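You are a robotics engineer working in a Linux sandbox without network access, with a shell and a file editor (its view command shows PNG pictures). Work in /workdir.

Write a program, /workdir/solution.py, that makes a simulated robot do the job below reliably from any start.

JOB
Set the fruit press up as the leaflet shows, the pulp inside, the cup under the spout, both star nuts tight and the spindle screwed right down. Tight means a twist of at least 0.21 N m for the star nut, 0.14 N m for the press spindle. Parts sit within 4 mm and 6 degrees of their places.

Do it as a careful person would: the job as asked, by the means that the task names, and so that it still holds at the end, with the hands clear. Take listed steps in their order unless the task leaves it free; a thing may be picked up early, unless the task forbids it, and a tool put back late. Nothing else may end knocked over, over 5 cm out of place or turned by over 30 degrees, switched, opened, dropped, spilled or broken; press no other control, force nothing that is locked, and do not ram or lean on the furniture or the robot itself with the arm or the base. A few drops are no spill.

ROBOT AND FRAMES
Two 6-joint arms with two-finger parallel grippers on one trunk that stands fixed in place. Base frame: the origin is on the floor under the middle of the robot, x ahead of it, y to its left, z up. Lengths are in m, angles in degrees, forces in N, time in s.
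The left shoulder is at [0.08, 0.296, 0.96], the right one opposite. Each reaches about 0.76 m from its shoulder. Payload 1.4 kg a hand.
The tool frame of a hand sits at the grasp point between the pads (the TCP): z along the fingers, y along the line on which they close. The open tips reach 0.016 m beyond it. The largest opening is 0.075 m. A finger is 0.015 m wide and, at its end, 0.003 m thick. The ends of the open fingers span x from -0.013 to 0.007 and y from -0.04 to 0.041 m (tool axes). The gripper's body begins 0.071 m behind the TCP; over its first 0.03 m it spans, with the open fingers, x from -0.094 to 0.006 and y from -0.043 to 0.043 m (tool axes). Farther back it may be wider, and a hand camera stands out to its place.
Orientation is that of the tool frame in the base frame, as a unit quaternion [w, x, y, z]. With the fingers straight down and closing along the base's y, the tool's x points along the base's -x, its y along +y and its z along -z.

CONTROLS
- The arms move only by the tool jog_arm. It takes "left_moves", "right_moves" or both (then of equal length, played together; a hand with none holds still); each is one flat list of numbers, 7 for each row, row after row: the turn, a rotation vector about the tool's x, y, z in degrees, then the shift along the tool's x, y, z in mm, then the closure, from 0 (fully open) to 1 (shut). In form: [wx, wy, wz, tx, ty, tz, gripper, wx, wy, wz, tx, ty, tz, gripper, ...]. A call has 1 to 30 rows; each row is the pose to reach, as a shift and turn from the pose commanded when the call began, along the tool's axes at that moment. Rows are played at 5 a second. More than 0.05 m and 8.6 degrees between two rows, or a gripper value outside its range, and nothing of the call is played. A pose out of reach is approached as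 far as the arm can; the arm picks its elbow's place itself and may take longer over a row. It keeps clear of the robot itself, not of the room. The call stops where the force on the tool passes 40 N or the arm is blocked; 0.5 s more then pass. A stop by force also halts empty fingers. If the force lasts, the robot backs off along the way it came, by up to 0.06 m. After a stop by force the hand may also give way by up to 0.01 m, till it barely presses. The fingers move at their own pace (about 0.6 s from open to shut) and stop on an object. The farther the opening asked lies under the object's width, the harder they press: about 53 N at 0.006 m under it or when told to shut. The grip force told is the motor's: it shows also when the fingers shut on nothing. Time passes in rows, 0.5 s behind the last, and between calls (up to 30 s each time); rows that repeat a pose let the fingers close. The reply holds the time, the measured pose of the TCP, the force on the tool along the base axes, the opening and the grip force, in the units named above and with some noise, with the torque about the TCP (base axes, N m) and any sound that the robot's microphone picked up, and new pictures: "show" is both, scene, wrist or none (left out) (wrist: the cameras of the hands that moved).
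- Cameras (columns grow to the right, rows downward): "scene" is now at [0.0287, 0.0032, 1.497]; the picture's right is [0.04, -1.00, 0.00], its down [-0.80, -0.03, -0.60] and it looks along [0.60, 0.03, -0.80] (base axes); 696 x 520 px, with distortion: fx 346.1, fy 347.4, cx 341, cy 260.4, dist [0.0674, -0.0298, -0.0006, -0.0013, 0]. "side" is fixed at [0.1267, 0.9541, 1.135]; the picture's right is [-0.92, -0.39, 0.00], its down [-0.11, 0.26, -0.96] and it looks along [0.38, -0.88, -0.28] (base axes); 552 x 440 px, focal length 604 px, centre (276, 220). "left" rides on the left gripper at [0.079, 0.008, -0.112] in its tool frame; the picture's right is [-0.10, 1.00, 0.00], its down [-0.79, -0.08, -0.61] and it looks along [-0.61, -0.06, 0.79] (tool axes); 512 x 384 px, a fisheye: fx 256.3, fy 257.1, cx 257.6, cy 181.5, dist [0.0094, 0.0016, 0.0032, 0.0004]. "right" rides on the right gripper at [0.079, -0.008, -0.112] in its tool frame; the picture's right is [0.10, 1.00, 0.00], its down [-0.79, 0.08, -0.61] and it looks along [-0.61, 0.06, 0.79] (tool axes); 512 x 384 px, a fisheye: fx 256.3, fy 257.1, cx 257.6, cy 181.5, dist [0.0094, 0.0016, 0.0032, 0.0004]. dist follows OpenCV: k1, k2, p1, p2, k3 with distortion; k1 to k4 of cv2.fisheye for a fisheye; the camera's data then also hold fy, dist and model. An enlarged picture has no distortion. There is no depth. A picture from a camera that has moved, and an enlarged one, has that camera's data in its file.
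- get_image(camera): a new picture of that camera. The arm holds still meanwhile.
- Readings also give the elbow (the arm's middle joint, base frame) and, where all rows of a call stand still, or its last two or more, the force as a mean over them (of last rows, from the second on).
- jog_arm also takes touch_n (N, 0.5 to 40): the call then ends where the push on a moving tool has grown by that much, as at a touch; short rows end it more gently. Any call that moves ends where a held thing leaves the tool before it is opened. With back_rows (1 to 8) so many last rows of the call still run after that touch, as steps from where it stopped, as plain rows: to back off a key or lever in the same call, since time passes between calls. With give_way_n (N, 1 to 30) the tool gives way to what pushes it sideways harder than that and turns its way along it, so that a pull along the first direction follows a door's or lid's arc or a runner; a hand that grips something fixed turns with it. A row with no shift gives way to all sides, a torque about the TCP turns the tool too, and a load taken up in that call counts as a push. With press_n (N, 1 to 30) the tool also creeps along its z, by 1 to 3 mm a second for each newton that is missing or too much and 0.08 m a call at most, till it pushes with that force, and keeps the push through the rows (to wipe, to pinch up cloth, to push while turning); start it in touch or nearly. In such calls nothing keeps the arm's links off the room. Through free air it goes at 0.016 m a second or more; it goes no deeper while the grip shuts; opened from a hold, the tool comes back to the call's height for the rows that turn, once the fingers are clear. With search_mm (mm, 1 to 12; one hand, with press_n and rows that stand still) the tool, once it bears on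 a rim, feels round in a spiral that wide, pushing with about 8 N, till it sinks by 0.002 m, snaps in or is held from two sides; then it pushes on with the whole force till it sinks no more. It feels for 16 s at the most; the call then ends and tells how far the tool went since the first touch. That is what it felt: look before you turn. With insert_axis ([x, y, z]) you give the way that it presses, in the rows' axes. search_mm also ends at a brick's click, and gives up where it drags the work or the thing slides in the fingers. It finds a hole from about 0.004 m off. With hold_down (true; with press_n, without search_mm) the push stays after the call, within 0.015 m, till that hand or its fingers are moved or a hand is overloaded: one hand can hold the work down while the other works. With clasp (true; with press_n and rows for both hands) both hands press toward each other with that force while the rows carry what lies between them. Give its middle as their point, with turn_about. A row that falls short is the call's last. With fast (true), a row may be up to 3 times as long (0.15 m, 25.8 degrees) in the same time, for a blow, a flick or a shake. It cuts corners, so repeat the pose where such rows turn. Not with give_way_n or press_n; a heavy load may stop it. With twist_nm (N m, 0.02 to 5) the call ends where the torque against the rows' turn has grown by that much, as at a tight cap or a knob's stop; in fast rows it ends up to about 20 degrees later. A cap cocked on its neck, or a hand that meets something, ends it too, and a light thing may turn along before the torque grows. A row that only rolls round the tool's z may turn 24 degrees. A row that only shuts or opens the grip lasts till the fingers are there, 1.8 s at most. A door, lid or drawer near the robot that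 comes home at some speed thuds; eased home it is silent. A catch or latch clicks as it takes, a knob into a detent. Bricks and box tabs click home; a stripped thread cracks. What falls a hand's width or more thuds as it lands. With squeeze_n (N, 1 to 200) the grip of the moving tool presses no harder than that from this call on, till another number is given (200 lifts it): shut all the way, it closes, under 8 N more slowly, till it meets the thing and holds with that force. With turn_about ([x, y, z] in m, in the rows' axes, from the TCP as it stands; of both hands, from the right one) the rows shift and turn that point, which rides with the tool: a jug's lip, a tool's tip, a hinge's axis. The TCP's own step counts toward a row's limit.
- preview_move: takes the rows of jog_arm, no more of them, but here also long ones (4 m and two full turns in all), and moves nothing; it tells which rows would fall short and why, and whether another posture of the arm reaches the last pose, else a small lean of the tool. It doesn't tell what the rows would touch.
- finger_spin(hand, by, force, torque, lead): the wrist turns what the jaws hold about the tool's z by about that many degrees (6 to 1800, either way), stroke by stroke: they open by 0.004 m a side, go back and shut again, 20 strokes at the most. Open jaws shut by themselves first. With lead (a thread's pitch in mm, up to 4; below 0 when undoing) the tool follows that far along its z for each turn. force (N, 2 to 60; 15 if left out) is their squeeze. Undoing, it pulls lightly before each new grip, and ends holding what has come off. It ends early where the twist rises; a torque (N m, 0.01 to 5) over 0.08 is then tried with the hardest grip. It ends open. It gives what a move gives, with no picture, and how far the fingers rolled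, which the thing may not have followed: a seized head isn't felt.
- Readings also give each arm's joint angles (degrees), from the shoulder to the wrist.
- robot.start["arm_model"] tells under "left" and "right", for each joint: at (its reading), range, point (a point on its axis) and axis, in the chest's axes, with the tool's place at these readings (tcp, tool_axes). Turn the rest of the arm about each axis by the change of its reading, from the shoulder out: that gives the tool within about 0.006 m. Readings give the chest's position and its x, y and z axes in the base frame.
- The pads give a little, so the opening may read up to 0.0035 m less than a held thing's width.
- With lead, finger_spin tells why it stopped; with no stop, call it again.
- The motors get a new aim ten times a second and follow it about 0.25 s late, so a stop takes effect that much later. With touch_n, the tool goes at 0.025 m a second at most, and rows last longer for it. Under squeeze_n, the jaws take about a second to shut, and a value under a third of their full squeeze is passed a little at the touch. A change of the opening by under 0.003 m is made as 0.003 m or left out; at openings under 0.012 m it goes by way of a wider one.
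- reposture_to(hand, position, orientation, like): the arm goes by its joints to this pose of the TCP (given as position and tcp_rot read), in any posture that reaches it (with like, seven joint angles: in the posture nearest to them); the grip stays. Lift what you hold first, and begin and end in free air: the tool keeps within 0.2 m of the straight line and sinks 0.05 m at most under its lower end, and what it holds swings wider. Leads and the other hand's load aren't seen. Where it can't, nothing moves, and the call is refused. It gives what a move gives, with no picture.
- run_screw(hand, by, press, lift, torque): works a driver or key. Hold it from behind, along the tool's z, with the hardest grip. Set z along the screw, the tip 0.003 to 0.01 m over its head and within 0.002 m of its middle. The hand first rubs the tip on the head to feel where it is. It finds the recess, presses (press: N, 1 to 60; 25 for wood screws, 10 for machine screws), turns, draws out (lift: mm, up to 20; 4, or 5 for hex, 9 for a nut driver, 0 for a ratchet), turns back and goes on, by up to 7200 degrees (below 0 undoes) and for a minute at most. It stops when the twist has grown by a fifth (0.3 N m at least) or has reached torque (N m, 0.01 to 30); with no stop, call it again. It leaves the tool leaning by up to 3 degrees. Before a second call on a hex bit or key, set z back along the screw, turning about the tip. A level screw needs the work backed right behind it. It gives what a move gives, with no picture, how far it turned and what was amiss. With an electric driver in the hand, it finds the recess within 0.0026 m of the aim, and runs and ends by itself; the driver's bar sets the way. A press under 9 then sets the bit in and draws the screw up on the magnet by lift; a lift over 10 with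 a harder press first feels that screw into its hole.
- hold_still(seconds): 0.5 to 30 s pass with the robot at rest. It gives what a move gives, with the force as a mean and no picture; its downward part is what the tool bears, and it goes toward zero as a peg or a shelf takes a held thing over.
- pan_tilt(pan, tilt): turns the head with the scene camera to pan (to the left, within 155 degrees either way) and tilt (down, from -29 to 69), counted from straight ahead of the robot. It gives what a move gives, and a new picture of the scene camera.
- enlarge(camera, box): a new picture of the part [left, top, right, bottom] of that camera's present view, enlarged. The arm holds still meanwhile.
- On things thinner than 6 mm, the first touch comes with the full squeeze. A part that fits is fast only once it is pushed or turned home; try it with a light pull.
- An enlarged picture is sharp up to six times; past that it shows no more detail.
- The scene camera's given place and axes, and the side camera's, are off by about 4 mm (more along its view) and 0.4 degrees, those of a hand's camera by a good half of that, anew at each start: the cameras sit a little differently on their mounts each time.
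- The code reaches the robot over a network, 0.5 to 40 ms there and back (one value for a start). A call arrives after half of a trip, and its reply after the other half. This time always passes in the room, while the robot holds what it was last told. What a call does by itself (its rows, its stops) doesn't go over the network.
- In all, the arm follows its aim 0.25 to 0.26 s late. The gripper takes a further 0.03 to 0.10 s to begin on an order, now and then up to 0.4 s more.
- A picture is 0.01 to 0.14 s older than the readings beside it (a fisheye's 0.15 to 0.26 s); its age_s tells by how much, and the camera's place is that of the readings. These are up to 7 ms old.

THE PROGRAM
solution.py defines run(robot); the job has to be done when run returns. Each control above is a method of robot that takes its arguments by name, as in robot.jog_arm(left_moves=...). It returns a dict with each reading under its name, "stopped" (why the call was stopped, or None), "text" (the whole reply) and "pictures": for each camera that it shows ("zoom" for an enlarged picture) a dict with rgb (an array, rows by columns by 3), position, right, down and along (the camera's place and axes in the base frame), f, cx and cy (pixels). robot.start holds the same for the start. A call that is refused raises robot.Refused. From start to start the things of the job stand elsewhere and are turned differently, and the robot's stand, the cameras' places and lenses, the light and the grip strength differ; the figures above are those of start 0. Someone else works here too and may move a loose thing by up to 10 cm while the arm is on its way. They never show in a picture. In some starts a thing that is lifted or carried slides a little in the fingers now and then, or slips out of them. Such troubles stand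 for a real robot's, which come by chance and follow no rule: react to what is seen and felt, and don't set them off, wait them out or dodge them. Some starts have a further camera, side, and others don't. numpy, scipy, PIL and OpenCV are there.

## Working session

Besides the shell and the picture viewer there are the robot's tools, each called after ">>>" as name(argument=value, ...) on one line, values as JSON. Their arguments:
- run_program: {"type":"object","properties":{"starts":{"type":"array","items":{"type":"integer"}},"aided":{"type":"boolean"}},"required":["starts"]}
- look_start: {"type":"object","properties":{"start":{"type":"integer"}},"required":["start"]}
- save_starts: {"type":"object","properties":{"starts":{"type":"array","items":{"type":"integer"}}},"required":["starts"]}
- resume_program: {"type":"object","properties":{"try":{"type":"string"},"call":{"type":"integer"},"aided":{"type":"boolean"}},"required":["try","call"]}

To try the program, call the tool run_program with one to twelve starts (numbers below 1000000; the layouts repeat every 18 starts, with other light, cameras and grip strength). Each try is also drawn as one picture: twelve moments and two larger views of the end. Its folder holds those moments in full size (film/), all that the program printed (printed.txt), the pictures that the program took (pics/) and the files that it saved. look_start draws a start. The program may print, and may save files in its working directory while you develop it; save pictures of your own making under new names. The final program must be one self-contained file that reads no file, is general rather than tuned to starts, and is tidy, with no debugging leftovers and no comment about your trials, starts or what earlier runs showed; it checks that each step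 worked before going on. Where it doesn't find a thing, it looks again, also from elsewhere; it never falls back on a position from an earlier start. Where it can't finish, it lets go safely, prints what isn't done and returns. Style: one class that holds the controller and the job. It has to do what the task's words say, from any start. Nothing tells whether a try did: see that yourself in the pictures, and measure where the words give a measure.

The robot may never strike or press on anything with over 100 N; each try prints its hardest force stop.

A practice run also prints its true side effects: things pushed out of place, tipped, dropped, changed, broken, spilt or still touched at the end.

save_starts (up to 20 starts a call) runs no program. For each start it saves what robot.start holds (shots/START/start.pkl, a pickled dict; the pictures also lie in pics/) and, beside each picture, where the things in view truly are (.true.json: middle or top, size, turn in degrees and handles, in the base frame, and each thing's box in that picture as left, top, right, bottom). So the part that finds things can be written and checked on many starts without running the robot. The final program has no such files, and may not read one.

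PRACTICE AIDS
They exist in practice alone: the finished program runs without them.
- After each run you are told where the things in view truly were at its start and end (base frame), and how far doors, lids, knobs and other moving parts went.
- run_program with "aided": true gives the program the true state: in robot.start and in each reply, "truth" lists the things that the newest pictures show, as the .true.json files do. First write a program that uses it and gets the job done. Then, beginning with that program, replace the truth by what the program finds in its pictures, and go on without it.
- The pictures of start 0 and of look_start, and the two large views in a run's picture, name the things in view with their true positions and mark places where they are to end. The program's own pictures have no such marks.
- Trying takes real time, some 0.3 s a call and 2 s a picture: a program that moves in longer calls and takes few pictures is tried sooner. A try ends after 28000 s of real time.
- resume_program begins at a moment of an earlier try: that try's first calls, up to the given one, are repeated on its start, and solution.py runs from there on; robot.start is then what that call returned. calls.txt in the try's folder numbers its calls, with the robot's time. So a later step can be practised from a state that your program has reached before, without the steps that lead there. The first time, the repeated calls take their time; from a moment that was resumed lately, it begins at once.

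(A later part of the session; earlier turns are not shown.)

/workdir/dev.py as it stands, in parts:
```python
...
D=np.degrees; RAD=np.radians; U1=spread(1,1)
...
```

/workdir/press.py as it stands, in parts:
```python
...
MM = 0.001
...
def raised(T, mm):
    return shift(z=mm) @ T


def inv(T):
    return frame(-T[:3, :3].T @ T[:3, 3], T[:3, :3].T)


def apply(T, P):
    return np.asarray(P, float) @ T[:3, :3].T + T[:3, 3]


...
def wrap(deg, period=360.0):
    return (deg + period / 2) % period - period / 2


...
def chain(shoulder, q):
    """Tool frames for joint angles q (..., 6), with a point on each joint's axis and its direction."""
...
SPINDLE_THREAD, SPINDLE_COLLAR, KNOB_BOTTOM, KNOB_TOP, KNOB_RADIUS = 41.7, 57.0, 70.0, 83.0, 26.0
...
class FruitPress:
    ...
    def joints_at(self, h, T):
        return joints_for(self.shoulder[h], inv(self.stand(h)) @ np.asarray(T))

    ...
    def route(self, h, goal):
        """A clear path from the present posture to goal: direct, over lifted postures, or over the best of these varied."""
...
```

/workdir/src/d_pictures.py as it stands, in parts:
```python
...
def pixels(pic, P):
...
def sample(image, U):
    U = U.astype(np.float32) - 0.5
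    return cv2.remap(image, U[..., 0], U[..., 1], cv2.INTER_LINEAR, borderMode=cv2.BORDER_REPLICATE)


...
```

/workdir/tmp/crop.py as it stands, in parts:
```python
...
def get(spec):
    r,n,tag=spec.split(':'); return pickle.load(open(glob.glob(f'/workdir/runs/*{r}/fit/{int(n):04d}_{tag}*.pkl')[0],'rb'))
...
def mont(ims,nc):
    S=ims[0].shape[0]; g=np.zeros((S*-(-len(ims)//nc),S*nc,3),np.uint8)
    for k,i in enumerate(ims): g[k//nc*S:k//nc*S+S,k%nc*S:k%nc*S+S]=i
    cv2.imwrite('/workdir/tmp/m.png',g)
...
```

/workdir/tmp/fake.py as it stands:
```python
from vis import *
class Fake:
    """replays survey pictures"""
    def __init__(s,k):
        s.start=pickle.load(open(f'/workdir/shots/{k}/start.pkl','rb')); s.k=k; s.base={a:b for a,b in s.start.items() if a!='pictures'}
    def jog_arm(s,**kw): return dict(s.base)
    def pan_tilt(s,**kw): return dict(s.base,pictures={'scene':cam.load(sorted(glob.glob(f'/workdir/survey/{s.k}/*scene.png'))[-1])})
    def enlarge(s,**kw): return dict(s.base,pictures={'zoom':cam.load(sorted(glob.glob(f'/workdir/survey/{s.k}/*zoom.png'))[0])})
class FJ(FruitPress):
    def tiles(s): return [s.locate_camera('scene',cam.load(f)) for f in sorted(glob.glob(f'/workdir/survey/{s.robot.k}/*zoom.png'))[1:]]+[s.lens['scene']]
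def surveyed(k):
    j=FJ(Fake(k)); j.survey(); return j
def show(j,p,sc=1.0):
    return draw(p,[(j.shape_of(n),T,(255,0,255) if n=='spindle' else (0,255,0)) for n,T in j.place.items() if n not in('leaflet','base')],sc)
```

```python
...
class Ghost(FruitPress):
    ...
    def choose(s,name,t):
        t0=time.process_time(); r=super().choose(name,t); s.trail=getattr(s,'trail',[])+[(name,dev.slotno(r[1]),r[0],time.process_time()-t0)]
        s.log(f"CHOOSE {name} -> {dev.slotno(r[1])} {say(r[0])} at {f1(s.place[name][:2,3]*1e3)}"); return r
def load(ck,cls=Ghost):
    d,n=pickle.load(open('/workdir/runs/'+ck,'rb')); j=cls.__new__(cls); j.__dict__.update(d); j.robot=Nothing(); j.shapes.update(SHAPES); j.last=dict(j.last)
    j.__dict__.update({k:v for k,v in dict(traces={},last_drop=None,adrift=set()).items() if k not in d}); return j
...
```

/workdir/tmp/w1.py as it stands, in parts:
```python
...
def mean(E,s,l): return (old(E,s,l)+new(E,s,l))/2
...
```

```bash
cd /workdir && cat tmp/ghost.py; cat > tmp/b1.py <<'E'
import sys; sys.path.insert(0,'/workdir/tmp')
from ghost import *
j=load('023_start25/ck/10.pkl')
print({h:D(j.cal[ZERO[h]]) for h in HANDS}, D(j.q['right']))
plan,t=j.choose('stave2',SLOTS[8])
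h=plan['hand']; T=raised(j.place['stave2']@plan['take']@plan['grip']['pose'],HOVER)
q=j.joints_at(h,T); print(D(q),T[:3,3])
j.q[h]=PARK[h]-j.cal[ZERO[h]]
P=j.route(h,q)
for p in P: print(D(p-j.cal[ZERO[h]]),chain(j.shoulder[h],p)[0][:3,3])
E
timeout 100 python3 tmp/b1.py
```

```text
import sys; sys.path.insert(0,'/workdir')
from dev import *
import dev
press.print=print
class Nothing:
    n=0; Refused=KeyError
class Ghost(FruitPress):
    """perfect execution, no vision"""
    V=True
    def log(s,*a):
        if s.V: print(*a)
    def send(s,h,aims,path=(),**o):
        if len(path): s.q[h]=path[-1]-s.cal[ZERO[h]]+s.cal[LASH[h]]*s.lash_side[h]; s.cal[DRIFT[h]]=0; s.rows=getattr(s,'rows',0)+len(aims)
        s.last[h+'_finger_gap']=(s.opening[h] or s._w)*MM
        return not o.get('twist_nm')
    def learn_lag(s,*a): pass
    def take(s,name,plan,stop): s._w=plan['grip']['width']; return super().take(name,plan,stop)
    def close(s,h,sq): s.opening[h]=0; s.last[h+'_finger_gap']=s._w*MM; return s._w
    def look_at(s,*a,**k): return True
    def look_in_hand(s,*a,**k): return True
    def sits(s,*a,**k): return True
    def sight_screw(s,*a,**k): return None
    def sweep(s,name):
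        r=super().sweep(name); s._w=r[1]['width']; s._t=0; s.log('sweep',name,r[0],tilt_of(r[1]),r[2]); return r
    def twist(s,*a): s._t+=.15; return s._t
    def find(s,name): raise RuntimeError('missing '+name)
    def fit_spindle(s): s.persist(s.advance,'spindle',SEATS['spindle'])
    def prepare(s): return True
    def persist(s,attempt,*a):
        for k in range(4):
            if attempt(*a): return
        raise RuntimeError('loop')
    def choose(s,name,t):
        t0=time.process_time(); r=super().choose(name,t); s.trail=getattr(s,'trail',[])+[(name,dev.slotno(r[1]),r[0],time.process_time()-t0)]
        s.log(f"CHOOSE {name} -> {dev.slotno(r[1])} {say(r[0])} at {f1(s.place[name][:2,3]*1e3)}"); return r
def load(ck,cls=Ghost):
    d,n=pickle.load(open('/workdir/runs/'+ck,'rb')); j=cls.__new__(cls); j.__dict__.update(d); j.robot=Nothing(); j.shapes.update(SHAPES); j.last=dict(j.last)
    j.__dict__.update({k:v for k,v in dict(traces={},last_drop=None,adrift=set()).items() if k not in d}); return j
def nearest(j,h,q,opening,carried=None):
    out={}; place=dict(j.place)
    for n in place: out[n]=j.clearance(h,q,opening,[m for m in place if m!=n],carried)[0]*1e3
    out['none']=j.clearance(h,q,opening,list(place),carried)[0]*1e3
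    return {k:round(float(v),1) for k,v in sorted(out.items(),key=lambda x:x[1])[:3]}
{'left': array([ 0.02,  0.6 , -0.38, -2.82,  1.61,  1.6 ]), 'right': array([ 0.49,  0.65, -0.36, -6.5 , -0.45, -2.57])} [-60.88 -16.47 111.3   85.32   1.22   2.3 ]
CHOOSE stave2 -> slot8 right tilt 54 w 9 drop 0 via (0, 28, 36) effort 1.8 at 443.3 152.1
[ 38.46  58.14  53.65  35.36  46.91 -48.71] [0.44 0.14 0.87]
[-60.45 -14.94 108.03  86.64   0.47   2.63] [ 0.15 -0.46  1.02]
[-60.44 -13.53 103.39  86.83   0.46   2.64] [ 0.16 -0.48  1.03]
[-60.43 -11.37  96.32  87.13   0.46   2.65] [ 0.17 -0.5   1.06]
[-60.42  -8.79  87.84  87.49   0.46   2.66] [ 0.19 -0.52  1.08]
[-60.41  -6.12  79.07  87.86   0.46   2.68] [ 0.2  -0.54  1.11]
[-60.39  -3.34  69.92  88.25   0.46   2.69] [ 0.21 -0.56  1.15]
[-60.38  -0.41  60.33  88.66   0.46   2.71] [ 0.22 -0.57  1.18]
[-57.46   2.2   56.81  88.45   1.85   1.26] [ 0.24 -0.57  1.19]
[-53.48   4.66  55.61  88.02   3.75  -0.73] [ 0.27 -0.57  1.18]
[-49.49   7.12  54.41  87.59   5.66  -2.71] [ 0.3  -0.56  1.17]
[-45.5    9.59  53.21  87.16   7.57  -4.7 ] [ 0.33 -0.55  1.17]
[-41.5   12.07  52.    86.73   9.48  -6.7 ] [ 0.36 -0.53  1.16]
[-37.49  14.55  50.79  86.3   11.4   -8.7 ] [ 0.38 -0.51  1.15]
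[-33.46  17.04  49.58  85.86  13.32 -10.71] [ 0.41 -0.49  1.14]
[-29.43  19.53  48.37  85.43  15.25 -12.72] [ 0.43 -0.47  1.13]
[-25.38  22.04  47.15  84.99  17.18 -14.73] [ 0.46 -0.44  1.12]
[-21.32  24.55  45.92  84.55  19.12 -16.76] [ 0.48 -0.42  1.11]
[-17.24  27.07  44.7   84.11  21.07 -18.79] [ 0.49 -0.39  1.1 ]
[-13.15  29.61  43.46  83.67  23.03 -20.83] [ 0.51 -0.35  1.09]
[ -9.08  32.12  42.24  83.23  24.97 -22.86] [ 0.52 -0.32  1.08]
[ -5.06  34.61  41.03  82.8   26.89 -24.87] [ 0.53 -0.28  1.07]
[ -1.1   37.06  39.83  82.37  28.79 -26.84] [ 0.54 -0.25  1.06]
[  2.8   39.47  38.66  81.95  30.65 -28.78] [ 0.54 -0.21  1.05]
[  6.65  41.85  37.5   81.54  32.49 -30.7 ] [ 0.54 -0.17  1.04]
[ 10.45  44.2   36.35  81.12  34.31 -32.6 ] [ 0.54 -0.13  1.02]
[ 14.21  46.53  35.22  80.72  36.1  -34.47] [ 0.53 -0.1   1.01]
[ 17.93  48.83  34.1   80.32  37.88 -36.33] [ 0.52 -0.06  1.  ]
[ 21.61  51.11  32.99  79.92  39.64 -38.16] [ 0.51 -0.03  0.99]
[ 25.26  53.36  31.89  79.53  41.38 -39.98] [0.49 0.01 0.98]
[ 28.88  55.6   30.8   79.14  43.11 -41.78] [0.48 0.04 0.97]
[ 32.47  57.82  29.72  78.75  44.83 -43.57] [0.46 0.07 0.95]
[ 36.02  60.02  28.65  78.36  46.53 -45.35] [0.43 0.1  0.94]
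[ 37.89  60.44  33.2   71.01  47.4  -46.24] [0.43 0.12 0.92]
[ 37.93  59.01  43.28  56.9   47.38 -46.19] [0.45 0.13 0.9 ]
[ 37.96  58.    50.43  46.87  47.36 -46.16] [0.45 0.14 0.88]
[ 37.97  57.49  54.01  41.85  47.36 -46.14] [0.46 0.14 0.87]
```

```bash
cd /workdir && cat tmp/crop.py; timeout 100 python3 tmp/crop.py 400 3 1 023_start22:147:stave0 023_start22:153:stave0 023_start22:167:stave0 023_start22:172:stave0 023_start22:185:stave0 023_start22:203:stave0
```

```text
import sys,glob,pickle; sys.path.insert(0,'/workdir')
from press import *
# crop.py size ncols marks run:n:tag ...
def get(spec):
    r,n,tag=spec.split(':'); return pickle.load(open(glob.glob(f'/workdir/runs/*{r}/fit/{int(n):04d}_{tag}*.pkl')[0],'rb'))
def tile(pic,model,T,bl,S,marks=True,text=''):
    U=pixels(pic,apply(T,edges_from(model,apply(inv(T),pic['frame'][:3,3]))[:,:3])); c=(U.min(0)+U.max(0))/2; w=(U.max(0)-U.min(0)).max()*1.35; k=S/w
    im=cv2.warpAffine(pic['rgb'][:,:,::-1],np.array([[k,0,S/2-k*(c[0]-.5)-.5],[0,k,S/2-k*(c[1]-.5)-.5]]),(S,S),flags=cv2.INTER_CUBIC)
    im=(255*(im/255.)**.7).astype(np.uint8)
    if marks:
        for u in (pixels(pic,apply(T,seen_edges(pic,model,T,bl)[:,:3]))-c)*k+S/2-.5: cv2.circle(im,(int(u[0]*8),int(u[1]*8)),7,(0,255,0),-1,cv2.LINE_AA,3)
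    cv2.putText(im,text,(3,14),0,.45,(0,0,255),1); return im
def mont(ims,nc):
    S=ims[0].shape[0]; g=np.zeros((S*-(-len(ims)//nc),S*nc,3),np.uint8)
    for k,i in enumerate(ims): g[k//nc*S:k//nc*S+S,k%nc*S:k%nc*S+S]=i
    cv2.imwrite('/workdir/tmp/m.png',g)
if __name__=='__main__':
    S,nc,marks=map(int,sys.argv[1:4]); ims=[]
    for spec in sys.argv[4:]:
        pic,tag,model,prior,T,bl=get(spec); ims.append(tile(pic,model,T,bl,S,marks,spec))
    mont(ims,nc)
```

View /workdir/tmp/m.png

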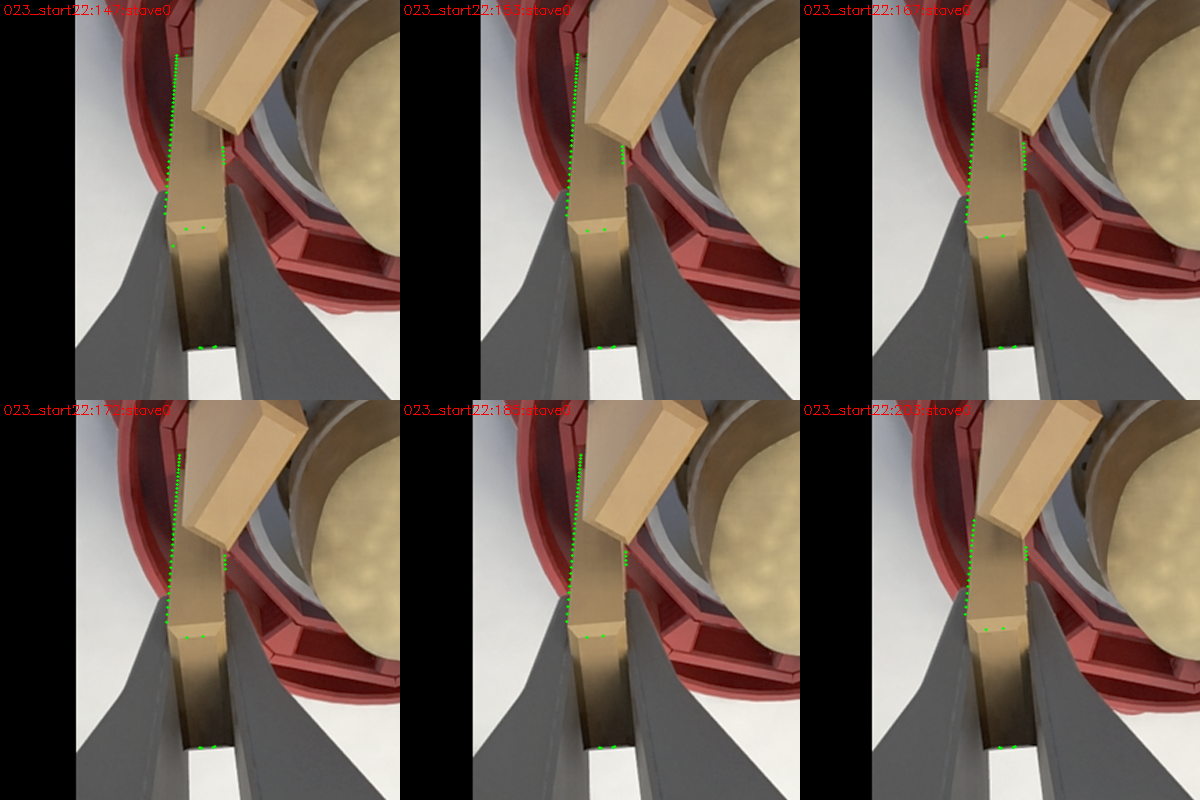

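```bash
cd /workdir && for a in 23:221 23:386 25:71 25:161 25:381 25:480 29:166 30:138; do s=${a%:*}; c=${a#*:}; echo "== $a"; awk -v c=$c '{n=substr($1,2)+0} n>=c && n<c+36' runs/023_start$s/log.txt | grep -E "CHOOSE|measure stave|measure rack|close" | head -9 | cut -c1-110; done
```

```text
== 23:221
[221 470s]   measure stave4 0.57 -0.3 0.7 2.8 -0.6 0.5 0.0
[221 470s] CHOOSE stave9 -> slot3 right tilt 18 w 9 drop 0 via (0, 28, 36) effort 1.0 at 384.5 68.8
[223 476s]   measure rack 0.76 2.2 -2.9 0.5 0.2 -0.4 -0.5
[228 484s]   close 1 gap 8.3 36.9
[231 491s]   measure stave9 0.66 0.2 0.8 -0.1 0.4 0.2 1.0
[231 491s]   measure stave9 0.96 -3.8 -2.6 6.2 -5.0 6.6 2.3
[234 495s]   measure stave9 0.71 -0.7 0.4 -0.0 0.0 0.3 0.1
[241 505s]   measure stave9 0.86 0.4 -0.7 -0.1 -0.4 -0.3 0.4
[243 507s]   measure stave9 0.74 -0.0 -0.1 0.0 -0.1 0.0 0.1
== 23:386
[386 732s]   measure stave8 0.95 -0.1 0.3 0.5 0.4 -0.2 -0.7
[386 732s] CHOOSE stave7 -> slot8 right tilt 36 w 9 drop 0 via (0, 28, 36) effort 0.9 at 382.5 139.7
[388 740s]   measure rack 0.84 -7.4 -3.6 -0.6 -0.0 0.4 -3.1
[394 749s]   close 1 gap 8.3 36.2
[397 754s]   measure stave7 0.81 2.5 2.9 -0.1 1.5 -1.9 1.2
[400 758s]   measure stave7 0.79 -0.2 0.3 0.0 0.1 0.2 0.1
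[405 765s]   measure stave7 0.92 -0.1 0.2 -0.0 0.1 0.2 0.5
[407 767s]   measure stave7 0.93 -0.4 -0.4 -0.1 -0.3 0.2 -0.1
[414 777s]   measure stave7 0.89 -0.1 0.1 -1.0 0.4 0.1 0.4
== 25:71
[71 156s] CHOOSE stave5 -> slot4 right tilt 48 w 24 drop 0 via (0, 28, 36) effort 2.0 at 407.1 69.9
[75 189s]   measure rack 0.74 -0.2 4.1 3.6 0.4 0.1 0.1
[82 200s]   close 1 gap 23.0 33.1
[85 206s]   measure stave5 0.92 1.2 0.1 -2.4 0.1 -0.9 0.0
[88 210s]   measure stave5 0.92 0.8 -0.1 0.1 -0.1 -0.4 -0.0
[94 218s]   measure stave5 0.91 0.3 -0.1 -0.2 0.0 0.5 -0.1
[96 220s]   measure stave5 0.90 0.9 -0.2 -0.1 -0.2 -0.4 -0.0
[101 226s]   measure stave5 0.88 0.1 0.2 -0.9 0.0 0.3 -0.1
[104 230s]   measure stave5 0.89 0.2 0.2 -0.1 0.0 0.3 -0.1
== 25:161
[161 311s]   measure stave5 0.90 0.6 -0.3 -2.6 0.2 0.7 -0.1
[161 311s] CHOOSE stave6 -> slot6 right tilt 48 w 24 drop 0 via (0, 28, 36) effort 2.0 at 398.8 109.0
[163 317s]   measure rack 0.74 0.4 -2.0 -0.6 -0.1 -0.1 0.2
[166 322s]   close 1 gap 23.0 36.6
[169 330s]   measure stave6 1.00 0.9 2.0 -1.7 1.0 -0.6 -0.1
[172 333s]   measure stave6 1.00 0.8 1.1 -0.0 0.6 -0.4 -0.0
[175 336s]   measure stave6 1.00 0.1 0.4 -0.3 -0.2 0.3 -0.2
[177 338s]   measure stave6 1.00 0.8 1.3 -0.1 0.7 -0.4 -0.0
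[179 340s]   measure stave6 1.00 -0.1 0.3 0.0 0.0 0.1 -0.1
== 25:381
[381 645s]   measure stave8 0.60 -0.1 1.1 -0.2 0.2 0.7 0.1
[381 645s] CHOOSE stave9 -> slot7 left tilt 60 w 9 drop 0 via (0, 0, 100) effort 1.2 at 374.0 212.6
[384 658s]   measure rack 0.79 0.7 0.6 -2.6 -0.1 -0.1 -0.5
[387 662s]   close 1 gap 8.1 42.9
[390 670s]   measure stave9 0.87 1.1 -0.8 -0.1 0.1 -0.5 -1.1
[392 675s]   measure stave9 0.62 -0.0 -0.2 -0.1 -0.1 0.0 -0.0
[392 675s]   measure stave9 0.72 -4.2 -0.5 -1.0 -0.3 2.6 0.3
[399 685s]   measure stave9 0.56 -0.2 -0.4 0.3 0.3 -0.3 -1.5
[401 687s]   measure stave9 0.46 0.2 -0.9 0.1 -0.2 -0.1 -0.1
== 25:480
[480 814s]   measure stave4 0.93 -0.1 -0.5 -2.1 0.6 1.2 -0.8
[480 814s] CHOOSE stave3 -> slot0 left tilt 48 w 9 drop 0 via (0, 28, 36) effort 1.0 at 436.4 190.4
[482 821s]   measure rack 0.75 -0.7 -2.9 0.8 0.1 -0.3 -0.4
[486 827s]   close 1 gap 8.1 40.8
[489 835s]   measure stave3 0.82 -0.8 0.1 -2.8 0.2 -0.0 -1.4
[492 838s]   measure stave3 0.86 0.1 0.0 -0.3 -0.0 -0.0 -0.2
[497 845s]   measure stave3 0.91 -0.4 -0.2 0.2 0.6 0.2 -0.4
[499 847s]   measure stave3 0.88 -0.3 -0.1 -0.2 -0.1 0.0 -0.4
[505 856s]   measure stave3 0.89 0.2 0.2 0.3 -0.5 -0.3 -0.1
== 29:166
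[166 374s]   measure stave0 0.78 -0.1 0.7 3.2 -0.7 0.2 -0.3
[166 374s] CHOOSE stave1 -> slot3 right tilt 18 w 9 drop 0 via (0, 28, 36) effort 1.0 at 377.5 70.7
[168 381s]   measure rack 0.68 2.9 -1.2 0.2 -0.1 -0.2 0.0
[171 385s]   close 1 gap 8.3 37.4
[174 394s]   measure stave1 0.89 0.3 0.4 -0.0 -0.1 0.4 -0.3
[177 397s]   measure stave1 0.64 -0.9 0.3 -0.1 -0.0 0.3 0.0
[177 397s]   measure stave1 0.75 -13.1 -9.1 -1.6 -7.0 9.3 0.9
[184 408s]   measure stave1 0.78 -0.1 0.1 0.1 0.1 0.1 0.1
[186 410s]   measure stave1 0.80 0.8 0.7 -1.3 0.8 -0.9 0.1
== 30:138
[138 321s]   measure stave3 0.97 0.4 -0.1 -0.1 -0.3 0.6 1.0
[138 321s] CHOOSE stave2 -> slot2 right tilt 60 w 9 drop 0 via (0, 0, 100) effort 1.2 at 309.1 277.6
[140 328s]   measure rack 0.76 -0.6 1.5 1.0 0.2 0.1 0.2
[143 333s]   close 1 gap 8.2 38.3
[146 342s]   measure stave2 0.84 -0.8 -0.5 -0.8 -0.0 0.6 0.8
[148 346s]   measure stave2 0.67 0.5 0.2 0.1 -0.0 -0.3 -0.0
[148 346s]   measure stave2 0.80 4.2 -0.1 -6.0 -0.2 -4.1 -0.8
[152 352s]   measure stave2 0.70 0.0 0.1 0.0 0.2 0.2 0.6
[154 354s]   measure stave2 0.57 -0.0 0.0 0.1 -0.0 0.1 0.1
```

```bash
cd /workdir && timeout 100 python3 tmp/crop.py 380 4 1 023_start23:231:stave 023_start29:174:stave 023_start29:177:stave 023_start30:148:stave 023_start25:392:stave 023_start25:172:stave 023_start25:88:stave 023_start25:492:stave 023_start23:397:stave 023_start23:405:stave 023_start25:96:stave 023_start25:499:stave
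```

```text
(no output)
```

View /workdir/tmp/m.png

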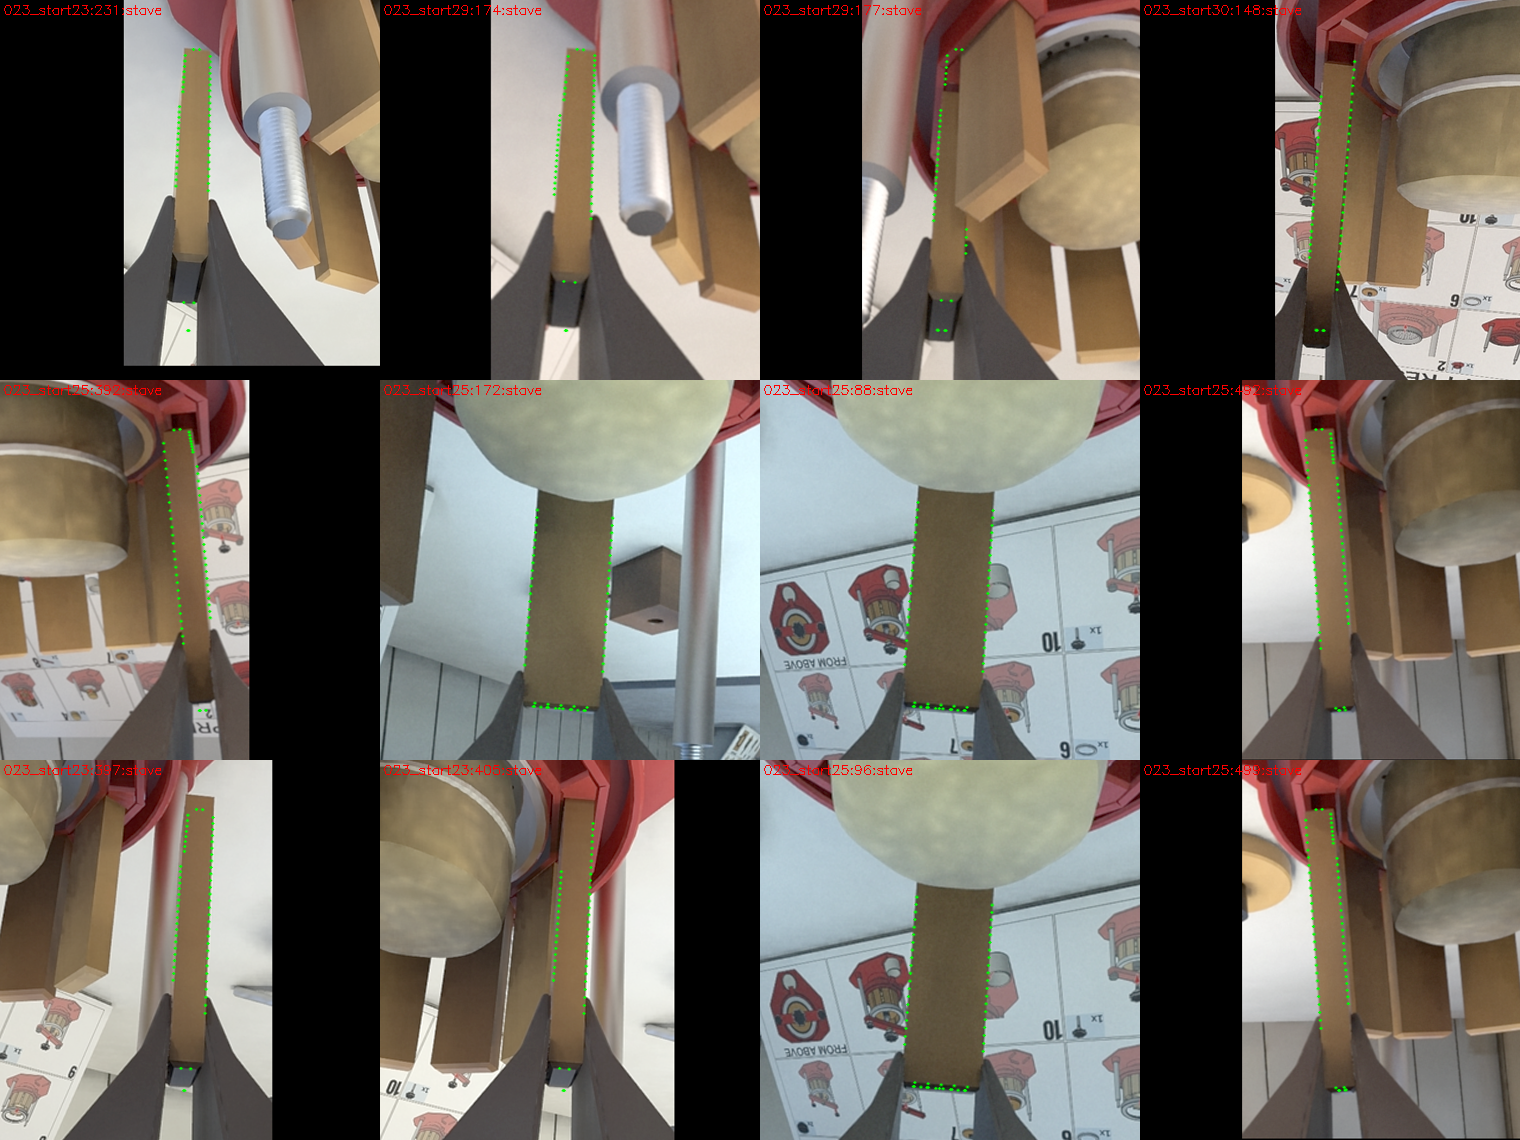

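```bash
cd /workdir && for s in 19 20 21 22 23 24 26 29 30; do echo "== $s"; awk '/CHECKPOINT 17/{f=1} f' runs/023_start$s/log.txt | grep -E "CHOOSE spi|inspect spi|PRINT|SITS spi|FOUND spi" | head -12 | cut -c1-120; done
```

```text
== 19
[596 1212s] inspect spindle 495.0 394.1 True 534.8 338.6 745.5
[596 1212s] FOUND spindle 534.8 338.6 745.5 lean 72
[596 1212s] CHOOSE spindle -> seat left tilt 42 w 52 drop 0 via (0, 0, 62) effort 0.7 at 534.8 338.6
[623 1263s] SITS spindle True
PRINT The press is set up. 
== 20
[571 1234s] inspect spindle 488.3 112.4 True 442.6 160.5 743.6
[571 1234s] FOUND spindle 442.6 160.5 743.6 lean 73
[571 1234s] CHOOSE spindle -> seat left tilt 102 w 52 drop 0 via (0, 0, 62) effort 2.1 at 442.6 160.5
[589 1272s] SITS spindle True
PRINT The press is set up. 
== 21
[659 1326s] inspect spindle 591.7 67.3 True 621.2 128.2 746.6
[659 1326s] FOUND spindle 621.2 128.2 746.6 lean 73
[659 1326s] CHOOSE spindle -> seat left tilt 90 w 52 drop 0 via (0, 0, 62) effort 2.2 at 621.2 128.2
[691 1377s] SITS spindle True
PRINT The press is set up. 
== 22
[601 1274s] inspect spindle 580.0 266.5 True 574.1 201.6 742.8
[601 1274s] FOUND spindle 574.1 201.6 742.8 lean 73
[601 1274s] CHOOSE spindle -> seat left tilt 84 w 52 drop 0 via (0, 0, 62) effort 1.7 at 574.1 201.6
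[622 1311s] SITS spindle True
PRINT The press is set up. 
== 23
[872 1674s] inspect spindle 569.5 250.0 True 620.8 206.5 745.1
[872 1674s] FOUND spindle 620.8 206.5 745.1 lean 72
[872 1674s] CHOOSE spindle -> seat left tilt 90 w 13 drop 0 via (0, 0, 62) effort 4.3 at 620.8 206.5
PRINT Trying again: the spindle does not go in. 
PRINT Trying again: the spindle does not go in. 
[1014 1910s] CHOOSE spindle -> seat left tilt 90 w 13 drop 0 via (0, 0, 62) effort 5.0 at 517.6 490.1
PRINT Trying again: the spindle is not where it was. 
[1030 1936s] inspect spindle 452.5 463.9 True 520.2 496.9 744.7
[1030 1936s] FOUND spindle 520.2 496.9 744.7 lean 73
[1030 1936s] CHOOSE spindle -> spot left tilt 24 w 52 drop 0 via (0, 0, 44.0) effort 0.5 at 520.2 496.9
PRINT Trying again: the spindle is not where it was. 
[1045 1955s] inspect spindle 452.2 467.7 True 478.1 543.1 744.6
== 24
[558 1208s] inspect spindle 593.7 247.4 True 648.7 285.7 743.6
[558 1208s] FOUND spindle 648.7 285.7 743.6 lean 73
[558 1208s] CHOOSE spindle -> seat left tilt 90 w 13 drop 0 via (0, 0, 62) effort 4.3 at 648.7 285.7
[587 1257s] SITS spindle True
PRINT Trying again: the cup is not to be found. 
PRINT Trying again: the cup is not to be found. 
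PRINT Trying again: the cup is not to be found. 
PRINT Trying again: the cup is not to be found. 
PRINT Trying again: the cup is not to be found. 
PRINT The press is set up. 
== 26
[592 1232s] inspect spindle 535.3 359.9 True 606.8 362.4 745.0
[592 1232s] FOUND spindle 606.8 362.4 745.0 lean 73
[592 1232s] CHOOSE spindle -> seat left tilt 24 w 52 drop 0 via (0, 0, 62) effort 3.3 at 606.8 362.4
PRINT Trying again: the spindle is not where it was. 
[606 1252s] inspect spindle 535.4 359.9 True 533.0 288.1 745.1
[606 1252s] FOUND spindle 533.0 288.1 745.1 lean 73
[606 1252s] CHOOSE spindle -> seat left tilt 48 w 52 drop 0 via (0, 0, 62) effort 0.9 at 533.0 288.1
PRINT Trying again: the spindle is not where it was. 
[621 1273s] inspect spindle 535.7 359.9 False 
[623 1276s] inspect spindle 533.0 288.1 True 551.1 291.2 745.1
[623 1276s] FOUND spindle 551.1 291.2 745.1 lean 73
[623 1276s] CHOOSE spindle -> seat left tilt 42 w 52 drop 0 via (0, 0, 62) effort 0.8 at 551.1 291.2
== 29
[626 1282s] inspect spindle 556.8 194.9 True 498.3 166.0 743.0
[626 1282s] FOUND spindle 498.3 166.0 743.0 lean 73
[626 1282s] CHOOSE spindle -> seat left tilt 90 w 13 drop 0 via (0, 0, 62) effort 4.2 at 498.3 166.0
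PRINT Trying again: the spindle does not go in. 
PRINT Trying again: the spindle does not go in. 
[735 1461s] CHOOSE spindle -> seat left tilt 90 w 13 drop 0 via (0, 0, 62) effort 4.2 at 443.1 458.4
[773 1520s] SITS spindle True
PRINT The press is set up. 
== 30
[632 1327s] inspect spindle 574.2 374.8 False 
[635 1336s] inspect spindle 220.0 0.0 False 
[637 1341s] inspect spindle 220.0 150.0 False 
[641 1352s] inspect spindle 220.0 -150.0 False 
[644 1362s] inspect spindle 220.0 300.0 False 
[647 1368s] inspect spindle 220.0 -300.0 False 
[647 1368s] inspect spindle 605.9 35.4 False 
[650 1377s] inspect spindle 455.9 185.4 False 
[653 1387s] inspect spindle 455.9 -114.6 False 
PRINT Trying again: the spindle is not to be found. 
[664 1403s] inspect spindle 574.2 374.9 False 
[666 1410s] inspect spindle 220.0 0.0 False 
```

```bash
cd /workdir && ls runs/023_start26/pics | sed -n '1,6p'; ls runs/023_start26/pics | grep -E "^(58[5-9]|59[0-9]|60[0-9])" | tr '\n' ' '; cat tmp/mont.py; cat tmp/sv.py
```

```text
000_left.json
000_left.png
000_right.json
000_right.png
000_scene.json
000_scene.png
585_zoom.json 585_zoom.png 603_zoom.json 603_zoom.png import sys,cv2,numpy as np
out=sys.argv[1]; nc=int(sys.argv[2]); fs=sys.argv[3:]
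ims=[cv2.imread(f) for f in fs]
h=max(i.shape[0] for i in ims); w=max(i.shape[1] for i in ims)
nr=(len(ims)+nc-1)//nc
g=np.zeros((nr*h,nc*w,3),np.uint8)
for k,(i,f) in enumerate(zip(ims,fs)):
    r,c=divmod(k,nc); g[r*h:r*h+i.shape[0],c*w:c*w+i.shape[1]]=i
    cv2.putText(g,f.split('/')[-1][:-4],(c*w+3,r*h+14),0,0.45,(0,255,255),1)
cv2.imwrite(out,g)
from fake import *
from multiprocessing import Pool
cv2.setNumThreads(1)
OLD=pickle.load(open('/workdir/tmp/found.pkl','rb'))
def one(k):
    j=surveyed(k); o=OLD[k][0]
    d=[f"{n}:{'new' if n not in o else 'gone' if n not in j.place else '%.0f'%(norm(j.place[n][:3,3]-o[n][:3,3])*1e3)}" for n in ('base',*LOOSE) if (n in o)!=(n in j.place) or n in o and norm(j.place[n][:3,3]-o[n][:3,3])>0.006]
    print(k,'missing',[n for n in LOOSE if n not in j.place],d,flush=True)
    cv2.imwrite(f'/tmp/sv{k}.png',show(j,j.lens['scene'])) if 0 else 0
    return (j.place,j.shapes['leaflet'],j.ground,j.table)
if __name__=='__main__':
    R=Pool(2).map(one,range(18)); pickle.dump(R,open('/workdir/tmp/found2.pkl','wb'))
```

```bash
cd /workdir && cat tmp/fake.py; ls survey/0; ls runs/023_start*/fit/*spindle* | sed 's/runs.023_start//; s/.fit./:/; s/_spindle.pkl//' | tr '\n' ' '
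```

```text
from vis import *
class Fake:
    """replays survey pictures"""
    def __init__(s,k):
        s.start=pickle.load(open(f'/workdir/shots/{k}/start.pkl','rb')); s.k=k; s.base={a:b for a,b in s.start.items() if a!='pictures'}
    def jog_arm(s,**kw): return dict(s.base)
    def pan_tilt(s,**kw): return dict(s.base,pictures={'scene':cam.load(sorted(glob.glob(f'/workdir/survey/{s.k}/*scene.png'))[-1])})
    def enlarge(s,**kw): return dict(s.base,pictures={'zoom':cam.load(sorted(glob.glob(f'/workdir/survey/{s.k}/*zoom.png'))[0])})
class FJ(FruitPress):
    def tiles(s): return [s.locate_camera('scene',cam.load(f)) for f in sorted(glob.glob(f'/workdir/survey/{s.robot.k}/*zoom.png'))[1:]]+[s.lens['scene']]
def surveyed(k):
    j=FJ(Fake(k)); j.survey(); return j
def show(j,p,sc=1.0):
    return draw(p,[(j.shape_of(n),T,(255,0,255) if n=='spindle' else (0,255,0)) for n,T in j.place.items() if n not in('leaflet','base')],sc)
000_left.json
000_left.png
000_right.json
000_right.png
000_scene.json
000_scene.png
000_side.json
000_side.png
004_scene.json
004_scene.png
005_zoom.json
005_zoom.png
006_zoom.json
006_zoom.png
007_zoom.json
007_zoom.png
008_zoom.json
008_zoom.png
19:0599 19:0611 19:0613 19:0623 19:0626 19:0641 19:0658 19:0675 19:0692 19:0721 19:0756 20:0573 20:0580 20:0582 20:0589 20:0593 20:0608 20:0626 20:0643 20:0661 20:0678 20:0727 21:0661 21:0672 21:0676 21:0679 21:0681 21:0685 21:0691 21:0694 21:0712 21:0731 21:0748 21:0765 21:0791 22:0603 22:0614 22:0616 22:0622 22:0624 22:0639 22:0656 22:0673 22:0699 23:0874 23:0881 23:0883 23:0887 23:0889 23:0893 23:0896 23:0898 23:0902 23:0905 23:0907 23:0910 23:0913 23:0915 23:0920 23:0923 23:0931 23:0933 23:0937 23:0939 23:0946 23:0949 23:0951 23:0956 23:0959 23:0961 23:0963 23:0966 23:0968 23:0974 23:0977 23:0984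 23:0986 23:0994 23:1004 23:1017 23:1024 23:1025 23:1032 23:1039 23:1040 23:1047 23:1054 23:1055 23:1062 23:1069 23:1070 23:1077 24:0560 24:0568 24:0570 24:0573 24:0575 24:0581 24:0587 24:0590 24:0605 24:0622 24:0639 24:0656 24:0693 26:0594 26:0601 26:0608 26:0615 26:0616 26:0623 26:0625 26:0632 26:0633 26:0640 26:0647 26:0648 26:0655 26:0662 26:0664 26:0671 26:0673 26:0680 26:0682 26:0684 26:0691 26:0698 26:0699 26:0704 26:0706 26:0733 26:0734 26:0739 26:0741 26:0771 26:0772 26:0777 26:0779 29:0628 29:0634 29:0636 29:0640 29:0642 29:0646 29:0649 29:0651 29:0654 29:0657 29:0659 29:0663 29:0666 29:0668 29:0675 29:0678 29:0686 29:0688 29:0690 29:0692 29:0696 29:0699 29:0701 29:0704 29:0707 29:0709 29:0712 29:0715 29:0717 29:0719 29:0722 29:0729 29:0731 29:0737 29:0745 29:0747 29:0751 29:0753 29:0757 29:0760 29:0762 29:0766 29:0770 29:0773 29:0777 29:0792 29:0809 29:0826 29:0843 29:0857 30:0696 30:0703 
```

```bash
cd /workdir && timeout 100 python3 tmp/crop.py 300 5 1 023_start19:599:spi 023_start20:573:spi 023_start21:661:spi 023_start22:603:spi 023_start23:874:spi 023_start24:560:spi 023_start26:594:spi 023_start26:608:spi 023_start26:601:spi 023_start26:625:spi 023_start29:628:spi 023_start23:1017:spi 023_start23:1032:spi 023_start23:1024:spi 023_start30:696:spi 023_start19:613:spi 023_start20:582:spi 023_start21:676:spi 023_start23:883:spi 023_start29:636:spi
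```

```text
(no output)
```

View /workdir/tmp/m.png

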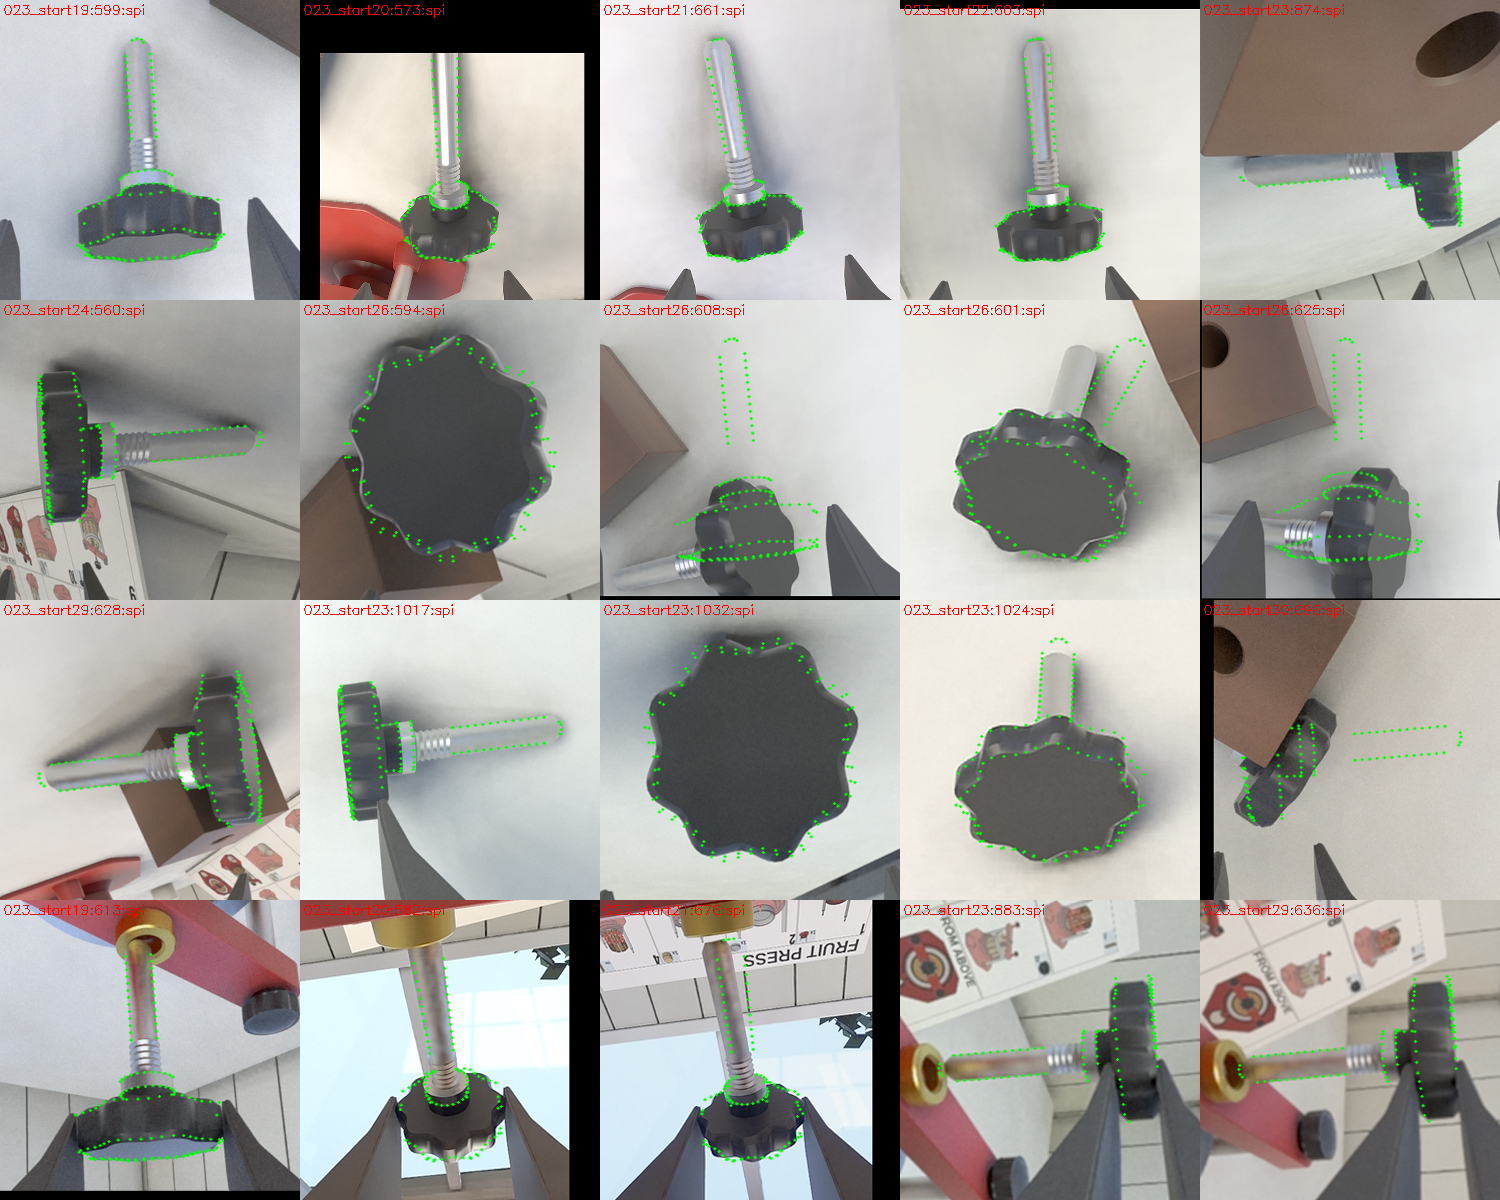

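```bash
cd /workdir && cat > tmp/k1.py <<'E'
import sys; sys.path.insert(0,'/workdir/tmp')
from crop import *
ims=[]
for spec in ['023_start23:1032:spi','023_start26:594:spi','023_start19:626:spi','023_start23:1024:spi']:
    pic,tag,model,prior,T,bl=get(spec)
    g=np.arange(-35,35,.1); X,Y=np.meshgrid(g,g)
    P=apply(T,np.stack([X,Y,0*X+KNOB_TOP-.5],-1)*MM)
    im=sample(pic['rgb'],pixels(pic,P)); im=(255*(im/255.)**.5).astype(np.uint8)[:,:,::-1].copy(); ims.append(im)
    print(spec,apply(inv(T),pic['frame'][:3,3])*1e3)
    if '1032' in spec:
        m=(cv2.GaussianBlur(im[:,:,1],(0,0),1)<175).astype(np.uint8); c=max(cv2.findContours(m,0,1)[0],key=cv2.contourArea)[:,0]*.1-35
        c0=c.mean(0); d=c-c0; a=np.degrees(np.arctan2(d[:,1],d[:,0]))%360; r=np.hypot(*d.T); print(c0)
        for k in range(0,360,45): print(k,' '.join('%.1f'%np.median(r[np.abs(wrap(a-k-x))<1]) for x in np.arange(0,45,3)))
mont(ims,2)
E
timeout 100 python3 tmp/k1.py
```

```text
023_start23:1032:spi [ 14.08915884   5.57037729 240.21509816]
[-3.67324661 -1.24621041]
0 28.0 29.0 29.9 30.7 31.3 31.3 31.0 30.2 29.3 28.4 27.7 27.5 27.6 28.0 28.7
45 29.5 30.1 30.5 30.5 30.1 29.3 28.2 27.1 26.2 25.8 25.7 25.9 26.3 26.9 27.5
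90 27.9 28.2 28.1 27.7 26.7 25.7 24.7 23.8 23.2 22.9 22.9 23.1 23.6 24.1 24.8
135 25.2 25.9 27.6 28.3 28.0 28.0 28.0 27.7 27.6 27.4 27.1 26.8 26.5 26.6 26.5
180 26.4 26.6 26.8 27.4 27.5 27.5 27.7 27.6 27.9 28.0 27.9 27.6 27.5 27.7 27.4
225 27.5 26.0 24.8 23.1 23.9 24.3 24.7 24.7 24.6 24.2 23.7 23.1 22.6 22.3 22.1
270 22.2 22.5 23.1 24.1 25.0 26.0 26.9 27.3 27.4 27.2 26.8 26.2 25.7 25.3 25.1
315 25.2 25.7 26.4 27.5 28.6 29.5 30.1 30.1 29.8 29.2 28.5 27.9 27.3 27.2 27.4
023_start26:594:spi [ 19.903197    15.0024513  233.29185905]
023_start19:626:spi [-92.12651751 107.86540524 137.7168789 ]
023_start23:1024:spi [ 593.18042953 -258.99042807  792.98784533]
```

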